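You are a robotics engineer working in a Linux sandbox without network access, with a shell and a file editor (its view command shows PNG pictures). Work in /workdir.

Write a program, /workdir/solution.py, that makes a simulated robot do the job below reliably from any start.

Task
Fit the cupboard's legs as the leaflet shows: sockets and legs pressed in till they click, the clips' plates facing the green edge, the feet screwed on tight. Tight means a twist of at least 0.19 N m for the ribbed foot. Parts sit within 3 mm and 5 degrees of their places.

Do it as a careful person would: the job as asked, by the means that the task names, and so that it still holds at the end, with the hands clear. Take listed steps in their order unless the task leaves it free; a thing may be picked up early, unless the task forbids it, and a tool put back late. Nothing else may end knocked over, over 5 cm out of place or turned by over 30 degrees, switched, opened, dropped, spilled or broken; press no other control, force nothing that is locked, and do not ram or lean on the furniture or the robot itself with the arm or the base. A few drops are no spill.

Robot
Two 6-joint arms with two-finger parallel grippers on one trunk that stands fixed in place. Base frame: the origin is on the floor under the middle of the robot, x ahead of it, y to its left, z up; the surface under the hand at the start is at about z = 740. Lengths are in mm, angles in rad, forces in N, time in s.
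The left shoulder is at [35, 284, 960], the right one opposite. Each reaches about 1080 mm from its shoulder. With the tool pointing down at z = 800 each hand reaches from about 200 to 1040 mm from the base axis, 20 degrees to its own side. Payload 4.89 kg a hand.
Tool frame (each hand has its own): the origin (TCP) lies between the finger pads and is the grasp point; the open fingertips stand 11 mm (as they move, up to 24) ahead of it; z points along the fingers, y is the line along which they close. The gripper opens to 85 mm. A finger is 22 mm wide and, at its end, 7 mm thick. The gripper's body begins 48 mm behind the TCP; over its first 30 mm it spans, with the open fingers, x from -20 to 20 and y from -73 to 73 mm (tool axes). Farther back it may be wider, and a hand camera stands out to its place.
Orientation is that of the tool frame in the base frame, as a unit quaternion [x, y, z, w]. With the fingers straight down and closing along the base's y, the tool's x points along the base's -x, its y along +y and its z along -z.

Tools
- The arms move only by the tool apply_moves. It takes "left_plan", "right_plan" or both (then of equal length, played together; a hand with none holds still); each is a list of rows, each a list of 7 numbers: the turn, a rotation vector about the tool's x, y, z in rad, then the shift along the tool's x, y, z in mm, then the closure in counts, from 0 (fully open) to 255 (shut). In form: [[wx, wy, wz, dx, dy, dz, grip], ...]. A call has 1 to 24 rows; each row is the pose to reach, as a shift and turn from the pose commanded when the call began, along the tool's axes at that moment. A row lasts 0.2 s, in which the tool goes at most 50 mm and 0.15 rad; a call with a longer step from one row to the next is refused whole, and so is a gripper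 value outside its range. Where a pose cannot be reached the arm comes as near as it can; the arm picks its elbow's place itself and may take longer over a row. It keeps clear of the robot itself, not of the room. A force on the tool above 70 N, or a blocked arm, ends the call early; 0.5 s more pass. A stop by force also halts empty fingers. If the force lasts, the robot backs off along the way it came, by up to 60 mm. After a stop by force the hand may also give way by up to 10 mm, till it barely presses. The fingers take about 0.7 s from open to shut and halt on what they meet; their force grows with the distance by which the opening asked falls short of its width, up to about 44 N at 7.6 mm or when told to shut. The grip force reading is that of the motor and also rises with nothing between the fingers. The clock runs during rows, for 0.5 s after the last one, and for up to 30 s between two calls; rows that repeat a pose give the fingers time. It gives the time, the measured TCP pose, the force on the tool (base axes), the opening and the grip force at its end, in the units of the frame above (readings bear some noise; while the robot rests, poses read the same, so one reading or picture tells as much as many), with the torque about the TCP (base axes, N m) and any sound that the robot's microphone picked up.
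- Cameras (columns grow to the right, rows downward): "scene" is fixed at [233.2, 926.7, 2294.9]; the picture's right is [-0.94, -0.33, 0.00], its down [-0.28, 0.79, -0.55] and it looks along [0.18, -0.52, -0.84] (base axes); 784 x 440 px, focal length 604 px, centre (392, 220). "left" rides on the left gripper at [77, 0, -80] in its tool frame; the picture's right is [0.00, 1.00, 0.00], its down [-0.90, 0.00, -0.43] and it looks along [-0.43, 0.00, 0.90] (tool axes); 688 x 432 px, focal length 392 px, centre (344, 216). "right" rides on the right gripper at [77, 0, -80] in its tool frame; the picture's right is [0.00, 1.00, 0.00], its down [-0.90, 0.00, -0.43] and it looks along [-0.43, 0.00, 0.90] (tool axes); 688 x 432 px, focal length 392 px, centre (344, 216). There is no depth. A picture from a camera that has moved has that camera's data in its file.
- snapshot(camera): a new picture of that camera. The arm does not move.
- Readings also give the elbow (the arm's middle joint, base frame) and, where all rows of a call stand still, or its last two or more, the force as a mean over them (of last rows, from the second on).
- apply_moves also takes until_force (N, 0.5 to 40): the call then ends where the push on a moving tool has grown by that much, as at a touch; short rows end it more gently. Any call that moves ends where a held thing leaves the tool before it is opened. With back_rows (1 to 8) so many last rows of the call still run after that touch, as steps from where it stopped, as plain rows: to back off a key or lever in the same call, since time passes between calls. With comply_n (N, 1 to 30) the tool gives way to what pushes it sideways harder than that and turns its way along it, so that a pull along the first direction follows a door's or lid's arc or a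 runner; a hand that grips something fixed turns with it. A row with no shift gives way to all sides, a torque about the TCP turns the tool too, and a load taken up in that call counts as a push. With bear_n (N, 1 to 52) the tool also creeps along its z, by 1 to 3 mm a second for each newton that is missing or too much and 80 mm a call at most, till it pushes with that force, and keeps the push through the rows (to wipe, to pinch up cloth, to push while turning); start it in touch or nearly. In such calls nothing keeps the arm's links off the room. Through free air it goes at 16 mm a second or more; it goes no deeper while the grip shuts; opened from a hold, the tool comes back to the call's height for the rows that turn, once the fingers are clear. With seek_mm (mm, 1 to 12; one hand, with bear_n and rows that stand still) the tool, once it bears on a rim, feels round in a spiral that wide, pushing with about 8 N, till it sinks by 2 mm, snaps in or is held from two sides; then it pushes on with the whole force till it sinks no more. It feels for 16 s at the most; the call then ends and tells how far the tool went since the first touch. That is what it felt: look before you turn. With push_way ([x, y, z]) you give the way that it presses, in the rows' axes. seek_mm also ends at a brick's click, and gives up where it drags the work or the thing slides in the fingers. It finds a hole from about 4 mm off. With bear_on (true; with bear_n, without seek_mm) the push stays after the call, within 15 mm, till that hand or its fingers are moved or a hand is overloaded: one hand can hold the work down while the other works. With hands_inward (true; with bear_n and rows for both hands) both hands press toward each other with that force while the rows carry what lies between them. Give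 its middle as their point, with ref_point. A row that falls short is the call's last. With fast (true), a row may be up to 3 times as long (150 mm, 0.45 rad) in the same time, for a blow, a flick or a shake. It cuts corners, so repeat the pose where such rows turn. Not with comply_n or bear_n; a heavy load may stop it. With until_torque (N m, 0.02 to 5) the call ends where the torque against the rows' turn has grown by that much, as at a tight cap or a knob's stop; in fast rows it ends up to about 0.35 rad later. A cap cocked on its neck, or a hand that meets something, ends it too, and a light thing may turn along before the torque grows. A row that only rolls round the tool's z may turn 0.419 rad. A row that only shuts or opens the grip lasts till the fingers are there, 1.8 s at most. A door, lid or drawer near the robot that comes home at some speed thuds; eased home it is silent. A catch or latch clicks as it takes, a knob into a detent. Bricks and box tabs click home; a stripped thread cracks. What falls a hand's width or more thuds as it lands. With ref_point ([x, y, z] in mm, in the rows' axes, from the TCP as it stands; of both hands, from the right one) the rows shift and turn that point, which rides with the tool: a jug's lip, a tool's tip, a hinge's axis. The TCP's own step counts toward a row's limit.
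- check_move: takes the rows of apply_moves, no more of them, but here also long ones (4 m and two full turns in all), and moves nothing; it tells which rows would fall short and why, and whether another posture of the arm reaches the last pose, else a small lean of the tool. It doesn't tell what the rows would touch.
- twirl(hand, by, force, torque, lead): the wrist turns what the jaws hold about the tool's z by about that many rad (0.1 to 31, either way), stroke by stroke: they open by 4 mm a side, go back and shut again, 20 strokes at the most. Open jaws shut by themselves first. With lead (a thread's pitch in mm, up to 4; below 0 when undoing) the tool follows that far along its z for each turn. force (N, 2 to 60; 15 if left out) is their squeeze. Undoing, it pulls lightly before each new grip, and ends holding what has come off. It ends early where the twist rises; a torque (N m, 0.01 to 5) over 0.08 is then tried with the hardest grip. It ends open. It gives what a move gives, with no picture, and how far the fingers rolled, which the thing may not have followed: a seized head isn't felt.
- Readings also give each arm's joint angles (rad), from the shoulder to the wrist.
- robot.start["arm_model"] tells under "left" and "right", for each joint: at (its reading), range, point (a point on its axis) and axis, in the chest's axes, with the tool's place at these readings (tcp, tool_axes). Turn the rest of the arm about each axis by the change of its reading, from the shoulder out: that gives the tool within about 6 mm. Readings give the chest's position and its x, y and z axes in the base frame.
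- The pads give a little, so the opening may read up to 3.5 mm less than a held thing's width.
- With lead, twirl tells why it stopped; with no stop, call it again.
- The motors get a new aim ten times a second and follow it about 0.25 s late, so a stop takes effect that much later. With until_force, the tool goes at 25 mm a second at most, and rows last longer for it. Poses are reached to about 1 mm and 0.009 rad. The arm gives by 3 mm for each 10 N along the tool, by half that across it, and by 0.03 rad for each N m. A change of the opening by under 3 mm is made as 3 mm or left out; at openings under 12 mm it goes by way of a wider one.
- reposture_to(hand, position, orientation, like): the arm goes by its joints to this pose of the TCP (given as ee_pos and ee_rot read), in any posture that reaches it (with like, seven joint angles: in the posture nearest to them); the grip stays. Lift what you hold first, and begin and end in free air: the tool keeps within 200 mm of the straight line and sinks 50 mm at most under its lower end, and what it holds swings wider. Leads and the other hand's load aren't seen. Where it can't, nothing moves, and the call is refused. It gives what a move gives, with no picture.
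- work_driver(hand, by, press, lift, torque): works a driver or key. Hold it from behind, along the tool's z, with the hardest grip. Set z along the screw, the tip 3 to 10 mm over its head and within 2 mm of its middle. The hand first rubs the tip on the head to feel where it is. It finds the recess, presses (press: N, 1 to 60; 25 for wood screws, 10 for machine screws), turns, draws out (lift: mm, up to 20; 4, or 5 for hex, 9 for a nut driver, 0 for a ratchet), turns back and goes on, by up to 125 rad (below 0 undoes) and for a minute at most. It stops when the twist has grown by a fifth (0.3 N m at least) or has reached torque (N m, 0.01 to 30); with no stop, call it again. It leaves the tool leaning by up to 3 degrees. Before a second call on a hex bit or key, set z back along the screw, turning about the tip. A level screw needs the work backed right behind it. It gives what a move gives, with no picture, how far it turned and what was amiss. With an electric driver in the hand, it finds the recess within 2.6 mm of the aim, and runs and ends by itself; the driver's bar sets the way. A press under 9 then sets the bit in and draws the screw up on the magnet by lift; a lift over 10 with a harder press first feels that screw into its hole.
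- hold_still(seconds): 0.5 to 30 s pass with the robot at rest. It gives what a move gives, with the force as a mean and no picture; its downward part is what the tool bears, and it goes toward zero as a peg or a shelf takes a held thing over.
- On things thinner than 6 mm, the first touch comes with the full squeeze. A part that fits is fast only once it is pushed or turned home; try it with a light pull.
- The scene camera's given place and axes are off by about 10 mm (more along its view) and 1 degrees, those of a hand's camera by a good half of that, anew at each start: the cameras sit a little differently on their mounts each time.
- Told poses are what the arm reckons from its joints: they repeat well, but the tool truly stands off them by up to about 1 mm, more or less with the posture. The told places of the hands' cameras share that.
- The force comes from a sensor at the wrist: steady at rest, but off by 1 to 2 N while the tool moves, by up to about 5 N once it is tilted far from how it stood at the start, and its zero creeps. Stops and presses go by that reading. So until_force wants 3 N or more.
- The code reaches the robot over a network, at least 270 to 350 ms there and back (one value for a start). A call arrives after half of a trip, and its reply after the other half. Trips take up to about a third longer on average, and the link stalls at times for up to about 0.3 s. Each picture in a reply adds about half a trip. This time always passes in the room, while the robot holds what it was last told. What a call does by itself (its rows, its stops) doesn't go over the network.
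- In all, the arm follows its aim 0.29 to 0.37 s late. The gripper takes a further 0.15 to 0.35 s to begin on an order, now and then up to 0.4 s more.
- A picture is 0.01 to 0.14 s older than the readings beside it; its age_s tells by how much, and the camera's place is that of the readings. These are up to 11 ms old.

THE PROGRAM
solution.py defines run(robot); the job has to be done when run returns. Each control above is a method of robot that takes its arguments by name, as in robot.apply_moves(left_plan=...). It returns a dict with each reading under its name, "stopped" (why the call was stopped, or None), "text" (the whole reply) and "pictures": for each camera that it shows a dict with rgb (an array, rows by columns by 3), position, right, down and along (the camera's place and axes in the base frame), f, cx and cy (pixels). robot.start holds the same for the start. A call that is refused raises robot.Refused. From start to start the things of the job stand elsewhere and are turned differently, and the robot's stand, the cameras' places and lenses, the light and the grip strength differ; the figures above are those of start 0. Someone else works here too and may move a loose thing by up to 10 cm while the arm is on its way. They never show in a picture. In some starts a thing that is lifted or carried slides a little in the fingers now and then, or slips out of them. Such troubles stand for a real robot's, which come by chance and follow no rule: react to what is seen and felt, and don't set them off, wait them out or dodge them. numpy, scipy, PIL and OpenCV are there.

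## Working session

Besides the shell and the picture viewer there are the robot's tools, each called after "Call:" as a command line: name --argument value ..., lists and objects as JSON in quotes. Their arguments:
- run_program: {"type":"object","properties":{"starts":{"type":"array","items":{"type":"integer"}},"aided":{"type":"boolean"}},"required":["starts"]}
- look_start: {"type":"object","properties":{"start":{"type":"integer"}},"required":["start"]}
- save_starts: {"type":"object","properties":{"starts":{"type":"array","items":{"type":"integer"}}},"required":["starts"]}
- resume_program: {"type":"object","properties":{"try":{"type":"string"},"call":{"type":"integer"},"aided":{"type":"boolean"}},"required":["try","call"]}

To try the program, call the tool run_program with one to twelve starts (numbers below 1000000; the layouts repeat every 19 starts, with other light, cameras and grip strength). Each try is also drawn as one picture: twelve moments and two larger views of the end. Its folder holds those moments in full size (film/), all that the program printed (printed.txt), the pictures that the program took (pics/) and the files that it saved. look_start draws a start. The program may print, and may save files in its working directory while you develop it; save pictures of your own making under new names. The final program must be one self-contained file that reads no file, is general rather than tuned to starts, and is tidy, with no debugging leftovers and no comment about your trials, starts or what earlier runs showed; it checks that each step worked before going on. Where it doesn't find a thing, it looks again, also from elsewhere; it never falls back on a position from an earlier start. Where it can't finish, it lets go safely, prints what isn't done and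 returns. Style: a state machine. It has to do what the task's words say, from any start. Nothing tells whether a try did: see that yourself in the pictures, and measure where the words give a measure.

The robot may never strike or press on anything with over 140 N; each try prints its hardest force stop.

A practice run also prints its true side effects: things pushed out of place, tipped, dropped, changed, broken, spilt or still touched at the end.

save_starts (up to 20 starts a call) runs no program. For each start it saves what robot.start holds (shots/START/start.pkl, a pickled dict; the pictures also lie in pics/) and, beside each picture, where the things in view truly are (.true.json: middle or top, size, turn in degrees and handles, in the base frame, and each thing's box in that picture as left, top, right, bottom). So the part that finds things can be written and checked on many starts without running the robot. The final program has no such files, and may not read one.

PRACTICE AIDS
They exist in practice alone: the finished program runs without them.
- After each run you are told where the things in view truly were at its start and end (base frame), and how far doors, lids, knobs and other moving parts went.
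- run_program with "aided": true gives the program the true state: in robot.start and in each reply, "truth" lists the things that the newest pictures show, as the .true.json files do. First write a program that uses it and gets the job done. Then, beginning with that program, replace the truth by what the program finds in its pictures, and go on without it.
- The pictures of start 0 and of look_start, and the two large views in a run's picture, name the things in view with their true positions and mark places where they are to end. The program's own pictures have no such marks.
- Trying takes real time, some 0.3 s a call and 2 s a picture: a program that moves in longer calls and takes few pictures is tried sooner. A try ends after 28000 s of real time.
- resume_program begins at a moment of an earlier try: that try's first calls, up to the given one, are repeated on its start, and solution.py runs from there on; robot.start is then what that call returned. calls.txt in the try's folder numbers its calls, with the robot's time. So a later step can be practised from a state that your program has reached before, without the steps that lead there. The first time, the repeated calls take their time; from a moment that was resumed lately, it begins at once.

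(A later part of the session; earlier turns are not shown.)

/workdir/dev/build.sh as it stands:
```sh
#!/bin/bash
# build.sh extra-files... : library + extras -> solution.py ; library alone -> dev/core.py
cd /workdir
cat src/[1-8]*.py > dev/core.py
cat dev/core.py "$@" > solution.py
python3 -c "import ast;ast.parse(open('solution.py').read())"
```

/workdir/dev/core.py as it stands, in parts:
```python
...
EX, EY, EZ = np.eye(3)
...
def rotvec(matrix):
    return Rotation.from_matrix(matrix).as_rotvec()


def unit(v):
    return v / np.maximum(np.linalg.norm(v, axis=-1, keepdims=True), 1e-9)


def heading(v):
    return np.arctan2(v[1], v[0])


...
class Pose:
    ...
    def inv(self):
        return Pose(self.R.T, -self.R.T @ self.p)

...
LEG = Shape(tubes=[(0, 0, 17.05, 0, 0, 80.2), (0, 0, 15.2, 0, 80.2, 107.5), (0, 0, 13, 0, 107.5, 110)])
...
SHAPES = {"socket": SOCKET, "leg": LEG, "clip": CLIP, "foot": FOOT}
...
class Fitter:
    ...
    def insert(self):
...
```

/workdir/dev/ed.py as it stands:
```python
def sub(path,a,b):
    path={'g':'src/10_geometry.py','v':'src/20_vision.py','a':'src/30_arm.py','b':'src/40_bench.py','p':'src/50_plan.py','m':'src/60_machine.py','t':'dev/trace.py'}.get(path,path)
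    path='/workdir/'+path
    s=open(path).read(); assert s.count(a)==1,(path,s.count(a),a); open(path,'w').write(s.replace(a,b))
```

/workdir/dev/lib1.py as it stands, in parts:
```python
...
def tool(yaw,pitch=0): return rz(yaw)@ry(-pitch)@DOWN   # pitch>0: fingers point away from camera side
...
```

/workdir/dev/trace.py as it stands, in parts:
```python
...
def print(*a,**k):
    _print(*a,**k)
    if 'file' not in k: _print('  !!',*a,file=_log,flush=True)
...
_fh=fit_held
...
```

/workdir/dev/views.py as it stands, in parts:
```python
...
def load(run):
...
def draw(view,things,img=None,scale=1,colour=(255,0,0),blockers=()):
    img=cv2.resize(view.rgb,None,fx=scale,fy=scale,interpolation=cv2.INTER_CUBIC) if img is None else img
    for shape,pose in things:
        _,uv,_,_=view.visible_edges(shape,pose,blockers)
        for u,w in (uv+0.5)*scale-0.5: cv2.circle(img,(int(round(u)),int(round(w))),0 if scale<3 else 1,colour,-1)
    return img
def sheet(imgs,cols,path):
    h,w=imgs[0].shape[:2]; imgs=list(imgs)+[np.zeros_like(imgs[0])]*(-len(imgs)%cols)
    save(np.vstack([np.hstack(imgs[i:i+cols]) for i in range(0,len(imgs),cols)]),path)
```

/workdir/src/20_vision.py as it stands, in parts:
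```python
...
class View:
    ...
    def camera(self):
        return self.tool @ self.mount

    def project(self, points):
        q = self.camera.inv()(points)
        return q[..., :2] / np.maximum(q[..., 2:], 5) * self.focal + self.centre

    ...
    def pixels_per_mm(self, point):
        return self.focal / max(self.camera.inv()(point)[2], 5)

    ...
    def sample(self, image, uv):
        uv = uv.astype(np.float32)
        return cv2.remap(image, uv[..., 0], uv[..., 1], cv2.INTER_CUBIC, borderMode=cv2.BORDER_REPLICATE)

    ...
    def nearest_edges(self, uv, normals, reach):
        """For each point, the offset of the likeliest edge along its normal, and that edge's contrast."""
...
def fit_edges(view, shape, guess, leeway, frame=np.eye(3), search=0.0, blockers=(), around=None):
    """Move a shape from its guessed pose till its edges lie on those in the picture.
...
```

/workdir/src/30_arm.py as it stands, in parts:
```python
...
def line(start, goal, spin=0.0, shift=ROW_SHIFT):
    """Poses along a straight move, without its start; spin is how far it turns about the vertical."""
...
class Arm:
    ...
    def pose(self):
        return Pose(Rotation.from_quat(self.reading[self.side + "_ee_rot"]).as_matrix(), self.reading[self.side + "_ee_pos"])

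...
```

```bash
cd /workdir && python3 - <<'EOF'
import sys; sys.path.insert(0,'/workdir/dev')
from ed import sub
sub('a','line(self.aim, goal, now - then)','line(self.aim, goal, then - now)')
EOF
cat > /tmp/a.py <<'EOF'
import sys; sys.path.insert(0,'/workdir/dev')
from views import *
V=load('019')
for k in (43,50,57,63):
    v=V[k]; pose=v.tool@v.held
    eye=pose.inv()(v.camera.p); sp=np.arccos(17.05/np.hypot(*eye[:2])); h=heading(eye)
    zs=np.arange(2,50,4.); res=[]; bg=[]
    for a in(h-sp,h+sp):
        P=pose(np.c_[17.05*np.cos(a)+0*zs,17.05*np.sin(a)+0*zs,zs]); C=pose(np.c_[0*zs,0*zs,zs])
        uv=v.project(P); n=unit(uv-v.project(C))
        off,con=v.nearest_edges(uv,n,4); res.append(off); bg.append(v.sample(v.smooth,(uv+4*n)[None])[0].mean(1))
    print(k,'eye',eye,'px/mm',v.pixels_per_mm(pose.p)); print('  widen px',res[0]+res[1]); print('  bg',np.round(bg[0]),np.round(bg[1]))
EOF
python3 /tmp/a.py
```

```text
43 eye [-134.14   -2.59   73.36] px/mm 2.6023051012862966
  widen px [-2.42 -0.15 -2.39 -0.42 -1.52 -0.78 -1.96 -0.49 -0.65 -1.23 -1.43 -0.8 ]
  bg [156. 150. 146.  45. 194.  61. 151. 101. 139. 151. 151. 167.] [157.  72. 190. 135. 136. 142. 144. 142. 144. 140. 145. 125.]
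50 eye [-118.84    5.31   58.54] px/mm 3.020123188785804
  widen px [-3.13 -4.89 -0.94 -2.69 -1.87 -1.18 -2.5  -1.73  1.72 -1.09  0.7  -1.67]
  bg [123.  94. 161. 165. 178. 181. 182.  91. 137. 184. 186. 194.] [130. 132.  45. 137. 180. 190. 140. 153.  22.  69. 147. 197.]
57 eye [-20.76  -5.31 175.01] px/mm 2.332500163142048
  widen px [ 1.66  1.75  1.64  1.5   1.82  1.78  1.69  1.64  1.63  1.74 -0.47  0.18]
  bg [11. 11. 13. 16. 19. 22. 25. 28. 31. 33. 34. 34.] [51. 49. 50. 52. 54. 55. 56. 56. 59. 58. 59. 57.]
63 eye [-134.96   -2.59   61.95] px/mm 2.686430205385542
  widen px [-1.63 -0.27 -0.55 -0.32 -0.78 -0.6  -1.05 -0.73 -2.44  0.1  -3.18 -3.75]
  bg [221. 224. 226. 226. 225. 168. 129. 158. 203.  46.  68.  90.] [223.  21.  16.  26.  24.  31.  78.  85.  89.  92.  91. 102.]
```

```bash
cd /workdir && python3 - <<'EOF'
import sys; sys.path.insert(0,'/workdir/dev')
from ed import sub
sub('v','''    """Fit a part in the fingers, where it may have slid or swung about their closing line."""''',
'''    """Fit a part in the fingers. It sits as it was taken, unless the picture shows it slid or swung."""''')
sub('v','''    leeway = (3, 1, 3, 0.008, 0.04, 0.02)
    return fit_part(view, kind, guess, leeway, frame)
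''','''    firm = fit_edges(view, SHAPES[kind], guess, (0.15, 1, 1, 0.008, 0.002, 0.02), frame)
    slid = fit_part(view, kind, guess, (3, 1, 3, 0.008, 0.04, 0.02), frame, search=5)
    return slid if slid.score > firm.score + 0.06 else firm
''')
sub('m','RETRY_OFFSETS = (0, 1.2, -1.2, 0)','RETRY_OFFSETS = (0, 2.0, -2.0, 0)')
sub('t',"_fh=fit_held\ndef fit_held(view,kind,held):\n    f=_fh(view,kind,held);","""_fh=fit_held; _fp=fit_part; _slid=[0]
def fit_part(*a,**k): _slid[0]=_fp(*a,**k); return _slid[0]
def fit_held(view,kind,held):
    f=_fh(view,kind,held); kind+='';""")
sub('t',"'score %.2f'%f.score,c,","'score %.2f'%f.score,'SLID' if f is _slid[0] else 'firm (%.2f)'%_slid[0].score,c,")
sub('t',"or abs(self.twist)>.12:","or _state[0]=='tighten' and abs(self.twist)>.12:")
sub('t',"_F[0]=self; t=","_F[0]=self; _state[0]=name; t=")
sub('t',"_F=[None]\n","_F=[None]; _state=['']\n")
sub('t',"cv2.imencode('.png',v)[1]","cv2.imencode('.png',v,[cv2.IMWRITE_PNG_COMPRESSION,1])[1]")
EOF
bash dev/build.sh dev/trace.py
cat > /tmp/a.py <<'EOF'
import sys; sys.path.insert(0,'/workdir/dev')
from views import *
V=load('019')
K={'grey leg':'leg','leg socket':'socket','ribbed foot':'foot','orange plinth clip':'clip'}
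for k,v in enumerate(V):
    if v.held is None or not v.truth: continue
    c=(v.tool@v.held)(EZ*25)
    t=min(v.truth,key=lambda t:np.linalg.norm(np.array(t['centre'])-c)); kind=K[t['name']]
    f=fit_held(v,kind,v.held); m=SHAPES[kind].middle
    print(k,kind,v.info['side'],'fit-truth',f.pose(m)-t['centre'],'guess-truth',(v.tool@v.held)(m)-t['centre'],round(f.score,2), f.pose.axis)
EOF
python3 /tmp/a.py; df -h /workdir | tail -1
```

```text
17 socket right fit-truth [ 0.14 -0.12 -1.09] guess-truth [ 0.11 -0.32 -1.33] 0.6 [-0.01  0.01  1.  ]
18 socket right fit-truth [ 0.12  0.03 -1.26] guess-truth [ 0.14  0.03 -1.25] 0.64 [-0. -0.  1.]
19 socket right fit-truth [ 0.72  0.42 -0.74] guess-truth [ 0.71  0.44 -0.75] 0.63 [0.   0.01 1.  ]
20 socket right fit-truth [ 0.61 -0.25 -1.79] guess-truth [ 0.62 -0.26 -1.79] 0.62 [-0.  0.  1.]
21 socket right fit-truth [-0.1   0.3  -1.54] guess-truth [-0.12  0.33 -1.52] 0.67 [ 0. -0.  1.]
23 socket right fit-truth [ 0.01  0.07 -1.02] guess-truth [-0.05 -0.05 -1.01] 0.61 [ 0.   -0.01  1.  ]
24 socket right fit-truth [ 0.64  0.01 -0.68] guess-truth [ 0.63  0.02 -0.79] 0.56 [0. 0. 1.]
28 socket right fit-truth [ 0.29  0.19 -1.02] guess-truth [-0.12 -0.07 -0.81] 0.74 [-0.02 -0.01  1.  ]
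29 socket right fit-truth [ 0.28 -0.65 -0.97] guess-truth [ 0.31 -0.66 -1.03] 0.66 [-0. -0.  1.]
33 socket right fit-truth [ 0.47 -0.64 -0.81] guess-truth [ 0.43 -0.73 -0.55] 0.63 [ 0.   -0.01  1.  ]
34 socket right fit-truth [ 0.18  0.35 -1.36] guess-truth [ 0.14  0.35 -1.35] 0.67 [0. 0. 1.]
39 socket right fit-truth [ 0.13  1.13 -1.59] guess-truth [-0.69 -0.84 -0.84] 0.6 [-0.02 -0.02  1.  ]
43 leg right fit-truth [ 0.76  0.39 -0.44] guess-truth [-0.27 -0.2  -1.09] 0.8 [-0.02 -0.01  1.  ]
44 leg right fit-truth [ 1.69  0.66 -0.71] guess-truth [ 1.72  0.57 -0.7 ] 0.82 [-0.  0.  1.]
45 leg right fit-truth [ 1.59  0.92 -0.59] guess-truth [ 1.59  0.91 -0.61] 0.83 [ 0.   -0.01  1.  ]
46 leg right fit-truth [ 1.56  0.65 -0.55] guess-truth [ 1.55  0.64 -0.53] 0.84 [-0. -0.  1.]
50 leg left fit-truth [ 2.36 -0.75  2.  ] guess-truth [ 0.57 -0.25  1.86] 0.83 [-0.01  0.    1.  ]
54 leg left fit-truth [ 1.9  -0.36  1.75] guess-truth [ 1.58 -0.24  1.8 ] 0.61 [-0.87  0.5  -0.  ]
57 leg left fit-truth [1.78 0.34 0.3 ] guess-truth [ 1.53  0.25 -0.16] 0.75 [-0. -0.  1.]
61 leg right fit-truth [ 0.31 -0.25 -1.23] guess-truth [-0.62 -0.8   0.4 ] 0.76 [0.97 0.26 0.  ]
63 leg right fit-truth [-0.87 -0.25 -0.14] guess-truth [-0.51 -0.58 -1.13] 0.86 [-0.05 -0.01  1.  ]
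64 leg right fit-truth [ 1.67  0.21 -0.3 ] guess-truth [2.04 0.1  7.04] 0.77 [-0.05 -0.    1.  ]
65 leg right fit-truth [0.77 0.58 0.15] guess-truth [0.78 0.64 0.21] 0.86 [ 0. -0.  1.]
69 clip right fit-truth [-0.16 -0.6  -0.76] guess-truth [ 1.    0.16 -0.33] 0.87 [0.   0.01 1.  ]
72 clip left fit-truth [1.64 0.76 2.37] guess-truth [2.12 1.09 2.9 ] 0.9 [ 0. -0.  1.]
75 foot left fit-truth [2.41 0.33 1.11] guess-truth [2.82 0.07 1.41] 0.94 [-0.  0.  1.]
81 foot left fit-truth [1.54 0.03 1.26] guess-truth [1.33 0.02 1.81] 0.96 [-0.01 -0.    1.  ]
86 foot left fit-truth [1.24 0.37 1.49] guess-truth [1.27 0.27 1.08] 0.95 [-0.  0.  1.]
92 foot right fit-truth [-0.75  0.16 -0.89] guess-truth [-1.17 -0.1  -1.16] 0.86 [ 0.   -0.01  1.  ]
/dev/vda        252G  2.2G   79G   3% /
```

```bash
cd /workdir && cat > /tmp/a.py <<'EOF'
import sys; sys.path.insert(0,'/workdir/dev')
from views import *
V=load('019')
K={'grey leg':'leg','leg socket':'socket','ribbed foot':'foot','orange plinth clip':'clip'}
imgs=[]
for k in (17,28,39,43,50,54,57,61,63,69,72,75):
    v=V[k]
    c=(v.tool@v.held)(EZ*25)
    t=min(v.truth,key=lambda t:np.linalg.norm(np.array(t['centre'])-c)); kind=K[t['name']]
    guess=v.tool@v.held
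    across = unit(np.cross(v.tool.R[:, 1], guess.axis)); frame = np.stack([across, np.cross(guess.axis, across), guess.axis], 1)
    out=[]
    for lee in((0.15, 1, 1, 0.008, 0.002, 0.02),(3, 1, 3, 0.008, 0.002, 0.02),(3, 1, 3, 0.008, 0.04, 0.02)):
        f=fit_part(v,kind,guess,lee,frame,search=0); out.append(f"{f.score:.2f} {(f.pose.p-guess.p)@frame} {np.degrees(rotvec(f.pose.R@guess.R.T))@frame}")
        if k in(43,63) and lee[0]<1: imgs.append(draw(v,[(LEG,f.pose)],scale=2)[150:,450:950])
    print(k,kind,*out,sep=' | ')
sheet(imgs,2,'/tmp/a.png')
EOF
python3 /tmp/a.py
```

```text
17 | socket | 0.61 [0.14 0.15 0.19] [-0.35 -0.06  0.14] | 0.61 [0.25 0.14 0.08] [-0.13 -0.04  0.14] | 0.63 [0.37 0.15 0.05] [-0.23 -0.5   0.19]
28 | socket | 0.65 [ 0.23  0.3  -0.04] [ 0.15 -0.1   0.04] | 0.58 [ 0.41  0.26 -0.19] [-0.13 -0.04 -0.17] | 0.73 [ 0.53  0.31 -0.2 ] [ 0.34 -0.85  0.01]
39 | socket | 0.47 [0.06 0.34 0.52] [-0.1  -0.04 -0.14] | 0.62 [ 3.1   0.45 -2.36] [-0.09 -0.03 -0.03] | 0.60 [ 2.33  0.28 -0.74] [-0.17 -1.46 -0.24]
43 | leg | 0.72 [0.01 0.34 2.95] [ 0.   -0.01 -0.  ] | 0.80 [2.12 0.28 0.45] [-0.01 -0.02  0.01] | 0.80 [2.32 0.3  0.67] [-0.02 -1.23  0.01]
50 | leg | 0.68 [ 0.01 -0.15  1.82] [-0.17 -0.01  0.  ] | 0.76 [ 2.18 -0.    0.11] [ 0.   -0.02 -0.  ] | 0.83 [2.53 0.03 0.15] [ 0.01 -0.69  0.  ]
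54 | leg | 0.60 [-0.09 -0.02 -0.36] [-0.07 -0.    0.  ] | 0.60 [-0.23 -0.03 -0.4 ] [-0.07  0.03 -0.  ] | 0.58 [-0.55 -0.04 -0.41] [-0.07  0.24  0.  ]
57 | leg | 0.74 [0.4  0.16 0.48] [ 0.22 -0.12 -0.03] | 0.75 [0.4  0.16 0.49] [ 0.22 -0.11 -0.04] | 0.75 [0.42 0.16 0.48] [ 0.22 -0.13  0.  ]
61 | leg | 0.52 [ 0.21 -0.03  0.72] [-0.19 -0.02 -0.02] | 0.76 [1.64 0.23 1.05] [-0.05 -0.    0.01] | 0.77 [1.65 0.23 1.04] [-0.05 -0.02  0.01]
63 | leg | 0.77 [-0.    0.15  1.78] [0.29 0.   0.  ] | 0.80 [1.98 0.24 0.53] [ 0.01 -0.    0.01] | 0.86 [2.61 0.15 1.06] [-0.27 -3.   -0.07]
69 | clip | 0.82 [-1.05  0.36  0.32] [0.17 0.03 0.53] | 0.86 [-1.31  0.36 -0.43] [0.15 0.04 0.57] | 0.87 [-1.37  0.31 -0.39] [-0.03  0.36  0.63]
72 | clip | 0.92 [-0.67  0.06 -0.53] [-0.13  0.03  0.08] | 0.90 [-0.69  0.05 -0.48] [-0.19  0.05  0.15] | 0.92 [-0.78  0.01 -0.62] [-0.31  0.49  0.26]
75 | foot | 0.95 [-0.57 -0.05 -0.13] [-0.17 -0.19  0.05] | 0.93 [-0.74 -0.09 -0.02] [-0.23 -0.09  0.03] | 0.95 [-0.68 -0.06 -0.04] [-0.19 -0.14 -0.  ]
```

View /tmp/a.png

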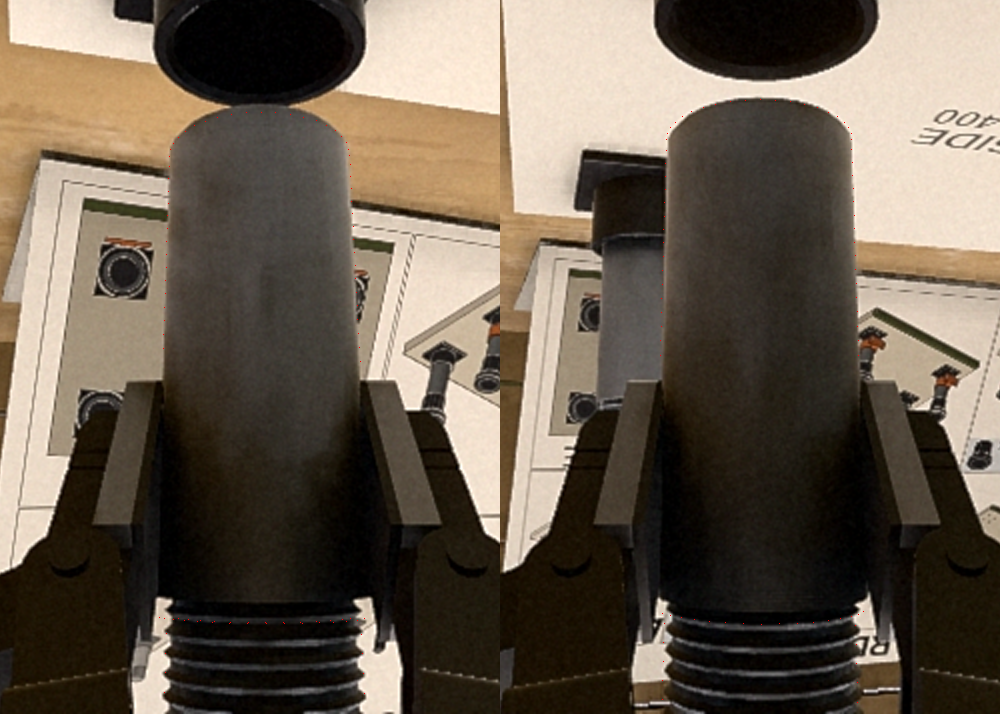

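```bash
cd /workdir && python3 - <<'EOF'
import sys; sys.path.insert(0,'/workdir/dev')
from ed import sub
sub('g','(0, 0, 17.05, 0, 0, 80.2)','(0, 0, 16.9, 0, 0, 80.2)')
sub('v','''    """Fit a part in the fingers. It sits as it was taken, unless the picture shows it slid or swung."""''',
'''    """Fit a part in the fingers. It may have slid; it has swung only if the picture says so clearly."""''')
sub('v','''    firm = fit_edges(view, SHAPES[kind], guess, (0.15, 1, 1, 0.008, 0.002, 0.02), frame)
    slid = fit_part(view, kind, guess, (3, 1, 3, 0.008, 0.04, 0.02), frame, search=5)
    return slid if slid.score > firm.score + 0.06 else firm
''','''    slid = fit_part(view, kind, guess, (1, 1, 2, 0.008, 0.002, 0.02), frame, search=5)
    swung = fit_part(view, kind, guess, (3, 1, 3, 0.008, 0.04, 0.02), frame, search=5)
    return swung if swung.score > slid.score + 0.1 else slid
''')
sub('t',"'SLID' if","'SWUNG' if")
EOF
bash dev/build.sh dev/trace.py; python3 /tmp/a.py | grep leg
```

```text
43 | leg | 0.78 [-0.06  0.26  2.93] [-0.04  0.01  0.01] | 0.85 [1.97 0.08 0.45] [-0.16 -0.03  0.01] | 0.82 [2.07 0.13 0.67] [-0.15 -1.31 -0.01]
50 | leg | 0.79 [0.09 0.03 1.91] [-0.02 -0.03 -0.  ] | 0.76 [0.13 0.01 1.26] [-0.04  0.01 -0.  ] | 0.81 [2.57 0.22 0.16] [ 0.07 -1.04  0.01]
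54 | leg | 0.65 [ 0.13 -0.02 -0.31] [-0.09  0.03 -0.01] | 0.66 [ 0.32 -0.02 -0.26] [-0.11 -0.02  0.  ] | 0.67 [ 0.51 -0.02 -0.25] [-0.11 -0.13 -0.  ]
57 | leg | 0.75 [0.6  0.2  0.63] [ 0.22 -0.16 -0.06] | 0.74 [0.56 0.18 0.85] [ 0.17 -0.06 -0.02] | 0.75 [0.62 0.2  0.64] [ 0.21 -0.17  0.  ]
61 | leg | 0.68 [0.26 0.2  0.69] [-0.08 -0.03 -0.03] | 0.74 [0.91 0.22 0.85] [-0.05  0.06  0.  ] | 0.78 [0.59 0.21 0.9 ] [-0.06  0.5   0.01]
63 | leg | 0.79 [-0.11  0.01  1.83] [-0.38  0.03 -0.  ] | 0.75 [1.78 0.39 0.57] [ 0.07 -0.    0.01] | 0.84 [2.39 0.25 1.  ] [-0.31 -2.71 -0.07]
```

Call:
run_program --starts '[20,21,22,23]' --aided true

```text
start 20: the program ran to its end; ended at 1135 s after 427 calls; force stops 0; side effects: none; picture: runs/020_start20/film.png
truly, at the start (base frame, mm): cupboard base middle [631.0, 50.0, 749.0], turned -90.0 degrees; orange plinth clip middle [759.0, 289.0, 750.0], turned 133.0 degrees; orange plinth clip middle [821.0, -125.0, 750.0], turned 144.0 degrees; leg socket middle [581.0, 349.0, 759.0], turned 39.0 degrees; grey leg middle [770.0, 389.0, 757.0], turned -167.0 degrees; ribbed foot middle [666.0, 293.0, 763.0], turned -91.0 degrees; leg socket middle [440.0, -267.0, 759.0], turned -174.0 degrees; grey leg middle [912.0, -235.0, 757.0], turned 75.0 degrees; leg socket middle [493.0, 296.0, 759.0], turned -87.0 degrees; grey leg middle [830.0, 239.0, 757.0], turned -96.0 degrees; ribbed foot middle [595.0, 458.0, 763.0], turned -169.0 degrees; leg socket middle [789.0, -211.0, 759.0], turned 171.0 degrees; grey leg middle [651.0, -282.0, 757.0], turned -109.0 degrees
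truly, at the end (base frame, mm): cupboard base middle [630.0, 50.0, 749.0], turned -90.0 degrees; orange plinth clip middle [554.0, 180.0, 796.0], turned -90.0 degrees; orange plinth clip middle [804.0, -144.0, 762.0], turned -104.0 degrees; leg socket middle [721.0, 180.0, 766.0], turned 0.0 degrees; grey leg middle [561.0, 180.0, 818.0], turned -30.0 degrees; ribbed foot middle [666.0, 293.0, 763.0], turned -91.0 degrees; leg socket middle [560.0, -80.0, 766.0], turned 180.0 degrees; grey leg middle [560.0, -80.0, 818.0], turned 140.0 degrees; ribbed foot middle [546.0, -245.0, 763.0], turned 164.0 degrees; leg socket middle [561.0, 180.0, 766.0], turned -90.0 degrees; grey leg middle [721.0, 180.0, 818.0], turned 165.0 degrees; ribbed foot middle [595.0, 458.0, 763.0], turned -169.0 degrees; leg socket middle [720.0, -80.0, 766.0], turned 180.0 degrees; grey leg middle [720.0, -80.0, 818.0], turned -166.0 degrees; ribbed foot middle [434.0, -82.0, 763.0], turned 39.0 degrees
calibrate: the board's holes don't add up
grasp: the fingers closed to 62 mm on the socket
a leg is not where it was
a leg is not where it was
a leg is not where it was
a leg is not where it was
carry: the right arm did not get where it was sent (stopped in row 5 (right hand): the held thing left the tool; the commanded pose is now the measured one)
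the clip stopped 56 mm short of its place
a clip is not where it was
a clip is not where it was
approach: no free way for the left arm
a clip is not where it was
a clip is not where it was
a clip is not where it was
no clip can be found or taken
not done: clip, foot, foot, foot, foot

start 21: the program ran to its end; ended at 33 s after 17 calls; force stops 0; side effects: none; picture: runs/020_start21/film.png
truly, at the start (base frame, mm): cupboard base middle [731.0, -100.0, 749.0], turned -90.0 degrees; orange plinth clip middle [556.0, 134.0, 750.0], turned -99.0 degrees; orange plinth clip middle [538.0, -255.0, 750.0], turned 97.0 degrees; leg socket middle [682.0, 352.0, 759.0], turned 144.0 degrees; grey leg middle [920.0, -46.0, 757.0], turned -113.0 degrees; ribbed foot middle [641.0, 167.0, 763.0], turned -161.0 degrees; leg socket middle [610.0, -431.0, 759.0], turned 133.0 degrees; grey leg middle [963.0, -336.0, 757.0], turned 33.0 degrees; ribbed foot middle [751.0, -341.0, 763.0], turned -125.0 degrees; leg socket middle [768.0, 336.0, 759.0], turned -2.0 degrees; grey leg middle [843.0, 142.0, 757.0], turned 146.0 degrees; ribbed foot middle [967.0, 230.0, 763.0], turned 43.0 degrees; leg socket middle [646.0, -552.0, 759.0], turned 118.0 degrees; grey leg middle [931.0, -185.0, 757.0], turned -80.0 degrees; ribbed foot middle [630.0, -344.0, 763.0], turned -84.0 degrees
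truly, at the end (base frame, mm): cupboard base middle [731.0, -100.0, 749.0], turned -90.0 degrees; orange plinth clip middle [556.0, 134.0, 750.0], turned -99.0 degrees; orange plinth clip middle [538.0, -255.0, 750.0], turned 97.0 degrees; leg socket middle [682.0, 352.0, 759.0], turned 144.0 degrees; grey leg middle [920.0, -46.0, 757.0], turned -113.0 degrees; ribbed foot middle [641.0, 167.0, 763.0], turned -161.0 degrees; leg socket middle [610.0, -431.0, 759.0], turned 133.0 degrees; grey leg middle [963.0, -336.0, 757.0], turned 33.0 degrees; ribbed foot middle [751.0, -341.0, 763.0], turned -125.0 degrees; leg socket middle [768.0, 336.0, 759.0], turned -2.0 degrees; grey leg middle [843.0, 142.0, 757.0], turned 146.0 degrees; ribbed foot middle [967.0, 230.0, 763.0], turned 43.0 degrees; leg socket middle [646.0, -552.0, 759.0], turned 118.0 degrees; grey leg middle [931.0, -185.0, 757.0], turned -80.0 degrees; ribbed foot middle [630.0, -344.0, 763.0], turned -84.0 degrees; leaflet middle [1092.0, -50.0, 873.0], turned -86.0 degrees
calibrate: no free way for the left arm
calibrate: no free way for the left arm
calibrate: no free way for the left arm
calibrate: no free way for the left arm
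calibrate: no free way for the left arm
calibrate: no free way for the left arm
calibrate: no free way for the left arm
calibrate: no free way for the left arm
calibrate: no free way for the left arm
calibrate: no free way for the left arm
calibrate: no free way for the left arm
calibrate: no free way for the left arm
calibrate: no free way for the left arm
calibrate: no free way for the left arm
calibrate: no free way for the left arm
calibrate: no free way for the left arm
calibrate: no free way for the left arm
calibrate: no free way for the left arm
calibrate: no free way for the left arm
calibrate: no free way for the left arm
calibrate: no free way for the left arm
calibrate: no free way for the left arm
calibrate: no free way for the left arm
calibrate: no free way for the left arm
calibrate: no free way for the left arm
calibrate: no free way for the left arm
calibrate: no free way for the left arm
calibrate: no free way for the left arm
calibrate: no free way for the left arm
calibrate: no free way for the left arm
calibrate: no free way for the left arm
calibrate: no free way for the left arm
calibrate: no free way for the left arm
calibrate: no free way for the left arm
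calibrate: no free way for the left arm
calibrate: no free way for the left arm
calibrate: no free way for the left arm
calibrate: no free way for the left arm
calibrate: no free way for the left arm
calibrate: no free way for the left arm
finish: no free way for the left arm
not done: socket, socket, socket, socket, leg, leg, leg, leg, clip, clip, foot, foot, foot, foot

start 22: the program ran to its end; ended at 1134 s after 433 calls; force stops 0; side effects: none; picture: runs/020_start22/film.png
truly, at the start (base frame, mm): cupboard base middle [681.0, 50.0, 749.0], turned -90.0 degrees; orange plinth clip middle [749.0, 310.0, 750.0], turned -38.0 degrees; orange plinth clip middle [541.0, -233.0, 750.0], turned 87.0 degrees; leg socket middle [492.0, 136.0, 759.0], turned 88.0 degrees; grey leg middle [705.0, 449.0, 757.0], turned 43.0 degrees; ribbed foot middle [850.0, 392.0, 763.0], turned 166.0 degrees; leg socket middle [491.0, -113.0, 759.0], turned 98.0 degrees; grey leg middle [994.0, -176.0, 757.0], turned 87.0 degrees; ribbed foot middle [792.0, -324.0, 763.0], turned 42.0 degrees; leg socket middle [593.0, 410.0, 759.0], turned 163.0 degrees; grey leg middle [880.0, 95.0, 757.0], turned -104.0 degrees; ribbed foot middle [512.0, 306.0, 763.0], turned 159.0 degrees; leg socket middle [560.0, -404.0, 759.0], turned 63.0 degrees; grey leg middle [660.0, -251.0, 757.0], turned -52.0 degrees; ribbed foot middle [697.0, -356.0, 763.0], turned -103.0 degrees; leaflet middle [1041.0, 170.0, 873.0], turned -85.0 degrees
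truly, at the end (base frame, mm): cupboard base middle [680.0, 49.0, 749.0], turned -90.0 degrees; orange plinth clip middle [749.0, 310.0, 750.0], turned -38.0 degrees; orange plinth clip middle [541.0, -233.0, 750.0], turned 87.0 degrees; leg socket middle [612.0, 180.0, 766.0], turned 90.0 degrees; grey leg middle [772.0, 179.0, 818.0], turned 165.0 degrees; ribbed foot middle [850.0, 392.0, 763.0], turned 166.0 degrees; leg socket middle [610.0, -80.0, 767.0], turned 90.0 degrees; grey leg middle [630.0, 48.0, 775.0], turned 120.0 degrees; ribbed foot middle [792.0, -324.0, 763.0], turned 42.0 degrees; leg socket middle [772.0, 179.0, 766.0], turned 180.0 degrees; grey leg middle [612.0, 180.0, 818.0], turned 150.0 degrees; ribbed foot middle [512.0, 306.0, 763.0], turned 159.0 degrees; leg socket middle [770.0, -81.0, 767.0], turned 90.0 degrees; grey leg middle [770.0, -81.0, 818.0], turned -165.0 degrees; ribbed foot middle [697.0, -356.0, 763.0], turned -103.0 degrees
approach: no free way for the left arm
a leg is not where it was
a leg is not where it was
a leg is not where it was
a leg is not where it was
a leg is not where it was
a leg is not where it was
a leg is not where it was
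a leg is not where it was
a leg is not where it was
a leg is not where it was
a leg is not where it was
a leg is not where it was
a leg is not where it was
a leg is not where it was
a leg is not where it was
a leg is not where it was
a leg is not where it was
a leg is not where it was
a leg is not where it was
a leg is not where it was
a leg is not where it was
a leg is not where it was
a leg is not where it was
a leg is not where it was
a leg is not where it was
a leg is not where it was
a leg is not where it was
a leg is not where it was
a leg is not where it was
a leg is not where it was
a leg is not where it was
a leg is not where it was
a leg is not where it was
a leg is not where it was
a leg is not where it was
a leg is not where it was
a leg is not where it was
a leg is not where it was
a leg is not where it was
not done: leg, clip, clip, foot, foot, foot, foot

start 23: the program ran to its end; ended at 1317 s after 392 calls; force stops 0; side effects: none; picture: runs/020_start23/film.png
truly, at the start (base frame, mm): cupboard base middle [681.0, 0.0, 749.0], turned -90.0 degrees; orange plinth clip middle [606.0, 315.0, 750.0], turned 132.0 degrees; orange plinth clip middle [848.0, -259.0, 750.0], turned -55.0 degrees; leg socket middle [487.0, 283.0, 759.0], turned 167.0 degrees; grey leg middle [874.0, 120.0, 757.0], turned 54.0 degrees; ribbed foot middle [1025.0, 289.0, 763.0], turned -76.0 degrees; leg socket middle [543.0, -240.0, 759.0], turned -129.0 degrees; grey leg middle [659.0, -307.0, 757.0], turned -41.0 degrees; ribbed foot middle [637.0, -464.0, 763.0], turned -126.0 degrees; leg socket middle [567.0, 420.0, 759.0], turned 6.0 degrees; grey leg middle [813.0, 419.0, 757.0], turned -167.0 degrees; ribbed foot middle [706.0, 269.0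, 763.0], turned -89.0 degrees; leg socket middle [534.0, -476.0, 759.0], turned 168.0 degrees; grey leg middle [785.0, -364.0, 757.0], turned -56.0 degrees; ribbed foot middle [502.0, -337.0, 763.0], turned 49.0 degrees
truly, at the end (base frame, mm): cupboard base middle [680.0, -1.0, 749.0], turned -90.0 degrees; orange plinth clip middle [605.0, 130.0, 796.0], turned -90.0 degrees; orange plinth clip middle [605.0, -131.0, 796.0], turned -90.0 degrees; leg socket middle [612.0, 130.0, 767.0], turned 180.0 degrees; grey leg middle [612.0, 130.0, 818.0], turned -139.0 degrees; ribbed foot middle [612.0, 130.0, 867.0], turned -52.0 degrees; leg socket middle [771.0, -131.0, 767.0], turned -90.0 degrees; grey leg middle [771.0, -131.0, 818.0], turned -165.0 degrees; ribbed foot middle [611.0, -130.0, 867.0], turned -71.0 degrees; leg socket middle [772.0, 129.0, 767.0], turned 0.0 degrees; grey leg middle [772.0, 130.0, 818.0], turned 14.0 degrees; ribbed foot middle [772.0, 130.0, 867.0], turned -81.0 degrees; leg socket middle [611.0, -130.0, 767.0], turned 180.0 degrees; grey leg middle [611.0, -130.0, 818.0], turned -165.0 degrees; ribbed foot middle [771.0, -131.0, 867.0], turned 73.0 degrees
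grasp: the fingers closed to 54 mm on the leg
all parts are fitted
```

```bash
cd /workdir; for n in 20 21 22 23; do stat -c '%y %n' runs/020_start$n/solution.py runs/020_start$n/trace.txt; done; echo; head -14 runs/020_start21/trace.txt | cut -c1-200; echo; grep -v "look [0-9]" runs/020_start20/trace.txt | cut -c1-190 | head -60
```

```text
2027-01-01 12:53:06.036017887 +0000 runs/020_start20/solution.py
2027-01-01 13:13:49.751335995 +0000 runs/020_start20/trace.txt
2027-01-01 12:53:05.805995234 +0000 runs/020_start21/solution.py
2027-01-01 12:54:03.751519588 +0000 runs/020_start21/trace.txt
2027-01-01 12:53:03.589737972 +0000 runs/020_start22/solution.py
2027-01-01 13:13:27.844766791 +0000 runs/020_start22/trace.txt
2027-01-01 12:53:05.718775884 +0000 runs/020_start23/solution.py
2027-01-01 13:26:10.431831963 +0000 runs/020_start23/trace.txt

[0s #0] CALIBRATE right
       look 0 miss [0.3 0.8 0.5]
       look 1 miss [ 0.8  1.  -0.2]
       look 2 miss [ 0.   0.5 -0.3]
       look 3 miss [-0.2  0.4  0.8]
       look 4 miss [-1.2 -0.3 -0.5]
       look 5 miss [-0.4 -0.   0. ]
       look 6 miss [-0.6 -0.2  0.2]
       look 7 miss [ 0.1 -0.5 -0. ]
  !! calibrate: no free way for the left arm
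[32s #17] RECOVER left
[32s #17] CALIBRATE left
  !! calibrate: no free way for the left arm
[32s #17] RECOVER left

[0s #0] CALIBRATE right
  !! calibrate: the board's holes don't add up
[33s #17] RECOVER left
[33s #17] CALIBRATE left
     [('socket', 'u', [494.0, 296.0], 1.69), ('foot', 'u', [596.0, 458.0], 1.65), ('socket', 'u', [581.0, 350.0], 1.75), ('leg', 'l', [770.0, 389.0], 1.75), ('leg', 'l', [831.0, 240.0], 1.65
[122s #50] CHOOSE right
     socket upright [ 789.1 -211.8  759.6] right lean 0 open 63 cost -0.1 cpu 0.8
[122s #50] APPROACH right
[143s #53] GRASP right
       apply_moves [ 789.2 -211.1  779.8] F [0.2 0.2 0.3] tw 0.03 gap 63.1 []
[154s #56] CARRY right
[156s #57] AIM right
       held socket shift [-1.5 -0.2  1.5] turn [-0.   0.2  0.7] score 0.63 firm (0.58) [723.4 -81.  814.4]  | truth leg socket [722.0, -80.0, 816.0] yaw 180.0 tilt 1
       board True [0.3 0.  0. ] 0.01
[156s #58] INSERT right
       apply_moves [721.4 -80.7 786.6] F [0.2 0.4 1.9] tw 0.1 gap 41.6 ['heard: snap']
[165s #62] CHECK right
       board True [-0.6 -0.2  0. ] -0.09
       slot socket [130.  80.] [-0.3 -0.3 -0.2] yaw -0.1 ax [  0.   -0.7 100. ]  | truth leg socket [721.0, -80.0, 767.0] yaw 180.0 tilt 0
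[167s #64] CHOOSE right
     socket upright [494.1 296.4 759.8] right lean 0 open 63 cost 0.2 cpu 0.7
[167s #64] APPROACH right
[174s #67] GRASP right
       apply_moves [493.5 295.6 780.2] F [ 0.5 -0.2 -0.5] tw 0.02 gap 62.5 []
  !! grasp: the fingers closed to 62 mm on the socket
[185s #70] RECOVER right
[188s #72] SEARCH right
     [('foot', 'u', [596.0, 458.0], 1.65), ('leg', 'l', [770.0, 389.0], 1.75), ('leg', 'l', [831.0, 240.0], 1.65), ('foot', 'u', [667.0, 293.0], 1.83), ('foot', 'u', [546.0, -246.0], 1.84), 
[192s #75] CHOOSE right
     socket upright [ 440.2 -268.2  759.6] right lean 0 open 63 cost 0.5 cpu 0.6
[192s #75] APPROACH right
[200s #78] GRASP right
       apply_moves [ 440.3 -267.7  779.4] F [0.  0.5 0. ] tw 0.04 gap 63.1 []
[212s #81] CARRY right
[215s #82] AIM right
       held socket shift [-1.  -0.2 -0.3] turn [0.5 0.1 0.2] score 0.54 firm (0.56) [562.8 -81.3 816.9]  | truth leg socket [562.0, -80.0, 817.0] yaw 180.0 tilt 0
       board True [-0.5  0.4  0. ] -0.02
[215s #83] INSERT right
       apply_moves [561.1 -80.3 786.5] F [-0.1 -1.4  0.9] tw 0.09 gap 41.6 ['heard: snap']
[224s #87] CHECK right
       board True [ 0.1 -0.2  0. ] 0.02
       slot socket [130. -80.] [-0.3 -0.  -0. ] yaw 0.0 ax [ -0.6  -0.6 100. ]  | truth leg socket [561.0, -80.0, 767.0] yaw 180.0 tilt 0
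[226s #89] CHOOSE right
     socket upright [581.6 348.6 759.3] right lean 14 open 63 cost 0.6 cpu 0.4
[226s #89] APPROACH right
[232s #92] GRASP right
       apply_moves [580.7 346.2 780.2] F [ 0.2 -0.9  0.3] tw 0.05 gap 62.5 []
[243s #95] CARRY right
[246s #96] AIM right
       held socket shift [-1.2 -0.2  0.6] turn [0.3 0.1 0.7] score 0.62 firm (0.64) [723.7 178.8 815.7]  | truth leg socket [722.0, 179.0, 817.0] yaw 1.0 tilt 0
       board True [0.3 0.2 0. ] -0.05
[246s #97] INSERT right
       apply_moves [719.1 177.6 787.1] F [1.2 0.2 1.2] tw 0.03 gap 42.9 ['heard: snap']
[256s #101] CHECK right
       board True [-0.2 -0.1  0. ] 0.10
       slot socket [-130.   80.] [ 0.1 -0.  -0.4] yaw 0.0 ax [  0.6  -0.8 100. ]  | truth leg socket [721.0, 180.0, 767.0] yaw 0.0 tilt 0
[257s #103] CHOOSE right
     socket upright [494.4 366.  758.9] left lean 0 open 63 cost 0.4 cpu 0.2
[257s #103] APPROACH right
[272s #108] GRASP left
```

```bash
cd /workdir && grep -v "board True\|CHOOSE\|CARRY" runs/020_start20/trace.txt | cut -c1-170 | awk '/leg lying/{f=1} f' | grep -v "apply_moves" | head -150
```

```text
     leg lying [831.3 239.5 757.3] left lean 40 open 54 cost 2.6 cpu 1.2
[295s #119] APPROACH left
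       look 38 miss [ 0.   0.6 -0.2]
[302s #122] GRASP left
[320s #126] AIM left
       look 39 miss [-0.6  0.3 -0.1]
       held leg shift [-1.1 -0.2  1.2] turn [ 0.4 -0.  -0. ] score 0.76 firm (0.69) [723.8 179.7 863.8]  | truth grey leg [721.0, 180.0, 863.0] yaw 165.0 tilt 0
[320s #127] INSERT left
[329s #131] CHECK left
       look 40 miss [-1.1 -0.1  0.3]
       slot leg [-130.   80.] [ 0.2 -1.   1.6] yaw 0.0 ax [  0.2   0.1 100. ]  | truth grey leg [720.0, 180.0, 819.0] yaw 165.0 tilt 0
[332s #133] PRESS left
[348s #141] CHECK left
       look 41 miss [ 0.5  0.5 -0. ]
       slot leg [-130.   80.] [ 0.2 -0.  -0.3] yaw 0.0 ax [  0.5  -0.1 100. ]  | truth grey leg [721.0, 180.0, 818.0] yaw 165.0 tilt 0
     leg lying [ 651.5 -283.2  757. ] right lean 45 open 54 cost 2.8 cpu 0.6
[352s #143] APPROACH left
       look 42 miss [ 0.2 -0.9 -0.5]
[365s #147] GRASP right
[380s #151] AIM right
       look 43 miss [ 1.8  0.4 -0.3]
       held leg shift [ 0.2 -0.  -0.3] turn [-0.2 -2.6 -0.1] score 0.85 SWUNG [720.2 -79.5 862. ]  | truth grey leg [721.0, -78.0, 861.0] yaw -165.0 tilt 0
[380s #152] INSERT right
[389s #156] CHECK right
       look 44 miss [0.6 0.4 0.6]
       slot leg [130.  80.] [-0.3 -1.1  3. ] yaw -0.0 ax [  0.   -0.2 100. ]  | truth grey leg [720.0, -80.0, 819.0] yaw -166.0 tilt 0
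[392s #158] PRESS right
[410s #167] CHECK right
       look 45 miss [ 1.   0.9 -0.3]
       slot leg [130.  80.] [ 0.1 -0.  -0.3] yaw -0.0 ax [ -0.5  -0.4 100. ]  | truth grey leg [720.0, -80.0, 818.0] yaw -166.0 tilt 0
     leg lying [770.5 387.6 756.9] left lean 40 open 54 cost 3.9 cpu 0.3
[414s #169] APPROACH right
       look 46 miss [ 1.5 -0.9 -0.2]
  !! a leg is not where it was
[426s #173] SEARCH left
       look 47 miss [ 0.2 -0.9  0.9]
     [('foot', 'u', [434.0, -83.0], 1.75), ('clip', 'u', [821.0, -126.0], 1.74), ('leg', 'l', [912.0, -236.0], 1.62), ('foot', 'u', [667.0, 292.0], 1.77), ('foot', 'u', [
     leg lying [770.8 389.2 757.2] left lean 40 open 54 cost 3.9 cpu 0.3
[432s #176] APPROACH left
       look 48 miss [ 0.5 -0.4 -0.1]
  !! a leg is not where it was
[439s #179] SEARCH left
       look 49 miss [ 0.4  0.1 -0.2]
     [('foot', 'u', [434.0, -83.0], 1.75), ('clip', 'u', [821.0, -126.0], 1.74), ('leg', 'l', [912.0, -236.0], 1.62), ('foot', 'u', [667.0, 292.0], 1.77), ('foot', 'u', [
     leg lying [770.6 389.3 757.3] left lean 40 open 54 cost 3.9 cpu 0.2
[444s #182] APPROACH left
       look 50 miss [-0.3 -0.4  0.3]
  !! a leg is not where it was
[450s #185] SEARCH left
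       look 51 miss [-0.3 -0.5 -0.5]
     [('foot', 'u', [434.0, -83.0], 1.75), ('clip', 'u', [821.0, -126.0], 1.74), ('leg', 'l', [912.0, -236.0], 1.62), ('foot', 'u', [667.0, 292.0], 1.77), ('foot', 'u', [
     leg lying [768.1 389.  757.2] left lean 40 open 54 cost 3.9 cpu 0.3
[458s #188] APPROACH left
       look 52 miss [-0.2  0.   0.6]
  !! a leg is not where it was
[465s #191] SEARCH left
       look 53 miss [0.  0.4 0.5]
     [('foot', 'u', [434.0, -83.0], 1.75), ('clip', 'u', [821.0, -126.0], 1.74), ('leg', 'l', [912.0, -236.0], 1.62), ('foot', 'u', [667.0, 292.0], 1.77), ('foot', 'u', [
     leg lying [770.4 389.4 757.1] left lean 40 open 54 cost 3.9 cpu 0.2
[473s #194] APPROACH left
       look 54 miss [-0.  -0.1  0.5]
[481s #197] GRASP left
[496s #201] AIM left
       look 55 miss [ 0.  -0.   0.1]
       held leg shift [-0.5 -0.1 -0.5] turn [ 0.1 -0.1 -0. ] score 0.72 firm (0.73) [561.9 178.6 863.2]  | truth grey leg [561.0, 178.0, 863.0] yaw -30.0 tilt 0
[496s #202] INSERT left
[505s #206] CHECK left
       look 56 miss [ 0.8  0.5 -0.5]
       slot leg [-130.  -80.] [-0.2 -0.6  3.5] yaw -0.0 ax [  0.7   0.3 100. ]  | truth grey leg [561.0, 179.0, 819.0] yaw -30.0 tilt 0
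[508s #208] PRESS left
[522s #215] CHECK left
       look 57 miss [-1.6 -0.4 -0.2]
       slot leg [-130.  -80.] [-0.1  0.2  0.1] yaw -0.0 ax [  0.3   0.2 100. ]  | truth grey leg [561.0, 180.0, 818.0] yaw -30.0 tilt 0
     leg lying [ 912.2 -236.5  757. ] right lean 0 open 54 cost 1.3 cpu 0.2
[526s #217] APPROACH left
       look 58 miss [-0.1 -0.5 -0.9]
[538s #221] GRASP right
[554s #225] PUT_DOWN right
       look 59 miss [ 0.2  0.5 -0.2]
       held leg shift [-0.1 -0.1 -0. ] turn [ 0.1 -0.  -0. ] score 0.71 firm (0.72) [586.2  51.1 820.2]  | truth grey leg [586.0, 52.0, 820.0] yaw 122.0 tilt 90
     leg lying [586.5  50.8 775. ] left lean 45 open 54 cost 2.9 cpu 0.2
[562s #230] APPROACH right
       look 60 miss [1.5 0.3 1.8]
     leg lying [601.3  60.9 775.2] left lean 40 open 54 cost 2.9 cpu 0.2
[575s #234] APPROACH left
       look 61 miss [ 0.2  0.6 -0. ]
     leg lying [585.6  52.3 775. ] left lean 45 open 54 cost 2.9 cpu 0.2
[582s #236] APPROACH left
       look 62 miss [ 0.4 -0.5  0.2]
[586s #238] GRASP left
[605s #242] AIM left
       look 63 miss [0.3 0.7 0.3]
       held leg shift [-1.6 -0.1 -1.6] turn [-0.1  0.  -0. ] score 0.87 firm (0.89) [561.6 -78.7 865. ]  | truth grey leg [560.0, -79.0, 863.0] yaw 140.0 tilt 0
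[605s #243] INSERT left
[615s #247] CHECK left
       look 64 miss [-0.5  0.9 -0.8]
       slot leg [130. -80.] [-0.5 -0.3  0.8] yaw -0.0 ax [ -0.3   0.1 100. ]  | truth grey leg [560.0, -80.0, 820.0] yaw 140.0 tilt 0
[617s #249] PRESS left
[633s #257] CHECK left
       look 65 miss [-0.8 -0.3  0.5]
       slot leg [130. -80.] [-0.3  0.3 -0.1] yaw 0.0 ax [ -0.2   0.2 100. ]  | truth grey leg [560.0, -80.0, 818.0] yaw 140.0 tilt 0
     clip upright [ 820.9 -126.3  750.1] right lean 40 open 62 cost 6.0 cpu 0.4
[637s #259] APPROACH left
       look 66 miss [ 1.1  2.6 -0.5]
[650s #263] GRASP right
  !! carry: the right arm did not get where it was sent (stopped in row 5 (right hand): the held thing left the tool; the commanded pose is now the measured one)
[662s #267] RECOVER right
[666s #269] SEARCH right
       look 67 miss [0.4 0.1 0.1]
       look 68 miss [-1.1 -0.5 -0.3]
       look 69 miss [0.7 0.1 0.2]
     [('foot', 'u', [434.0, -83.0], 1.75), ('foot', 'u', [667.0, 292.0], 1.77), ('foot', 'u', [596.0, 457.0], 1.85), ('foot', 'u', [546.0, -246.0], 1.75), ('clip', 'u', [
     clip upright [759.9 289.4 750.3] left lean 40 open 62 cost 7.3 cpu 0.7
[679s #276] APPROACH right
       look 70 miss [ 0.6 -0.6  0.9]
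[691s #280] GRASP left
[710s #285] AIM left
       look 71 miss [ 0.  -0.3  0.5]
       held clip shift [-0.1 -0.1 -0.5] turn [-0.1  0.1 -0.1] score 0.88 firm (0.83) [555.  180.8 908.4]  | truth orange plinth clip [554.0, 180.0, 908.0] yaw -90.0 tilt 
[710s #286] INSERT left
  !! the clip stopped 56 mm short of its place
[718s #290] AIM left
       look 72 miss [1.4 0.2 0.7]
       held clip shift [ 0. -0.  0.] turn [-0.  0. -0.] score 0.87 firm (0.85) [556.9 180.8 908.8]  | truth orange plinth clip [556.0, 180.0, 908.0] yaw -90.0 tilt 0
[718s #291] INSERT left
[729s #295] CHECK left
       look 73 miss [ 0.2  0.7 -0.2]
       slot clip [-130.  -80.] [-0.1 -0.4  0.8] yaw 0.2 ax [  0.2   0.3 100. ]  | truth orange plinth clip [554.0, 180.0, 796.0] yaw -90.0 tilt 0
     clip upright [ 816.2 -143.5  750.2] left lean 40 open 62 cost 6.8 cpu 0.4
[734s #297] APPROACH left
       look 74 miss [ 1.  -0.3 -0.6]
  !! a clip is not where it was
[741s #300] SEARCH left
       look 75 miss [ 0.3 -0.4 -0.6]
       look 76 miss [-0.3 -0.3 -0.5]
     [('foot', 'u', [434.0, -83.0], 1.75), ('foot', 'u', [596.0, 457.0], 1.85), ('foot', 'u', [546.0, -246.0], 1.75), ('foot', 'u', [667.0, 293.0], 1.83), ('clip', 'u', [
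     clip upright [ 817.3 -143.   750.5] left lean 40 open 62 cost 7.1 cpu 0.3
[751s #305] APPROACH left
       look 77 miss [ 0.7 -0.2  0.4]
  !! a clip is not where it was
[759s #308] SEARCH left
       look 78 miss [-0.1  0.2  0.5]
       look 79 miss [ 0.3 -0.4 -0.8]
       look 80 miss [ 0.1  0.1 -0.4]
     [('foot', 'u', [434.0, -83.0], 1.75), ('foot', 'u', [596.0, 457.0], 1.85), ('foot', 'u', [546.0, -246.0], 1.75), ('foot', 'u', [667.0, 293.0], 1.83)] [641.2  50.3 75
[774s #315] SURVEY left
       look 81 miss [-0.2  0.5  0.5]
       look 82 miss [-0.2  0.7  0.2]
       look 83 miss [-0.8 -0.2  0.2]
       look 84 miss [-0.6 -0.5 -0.3]
```

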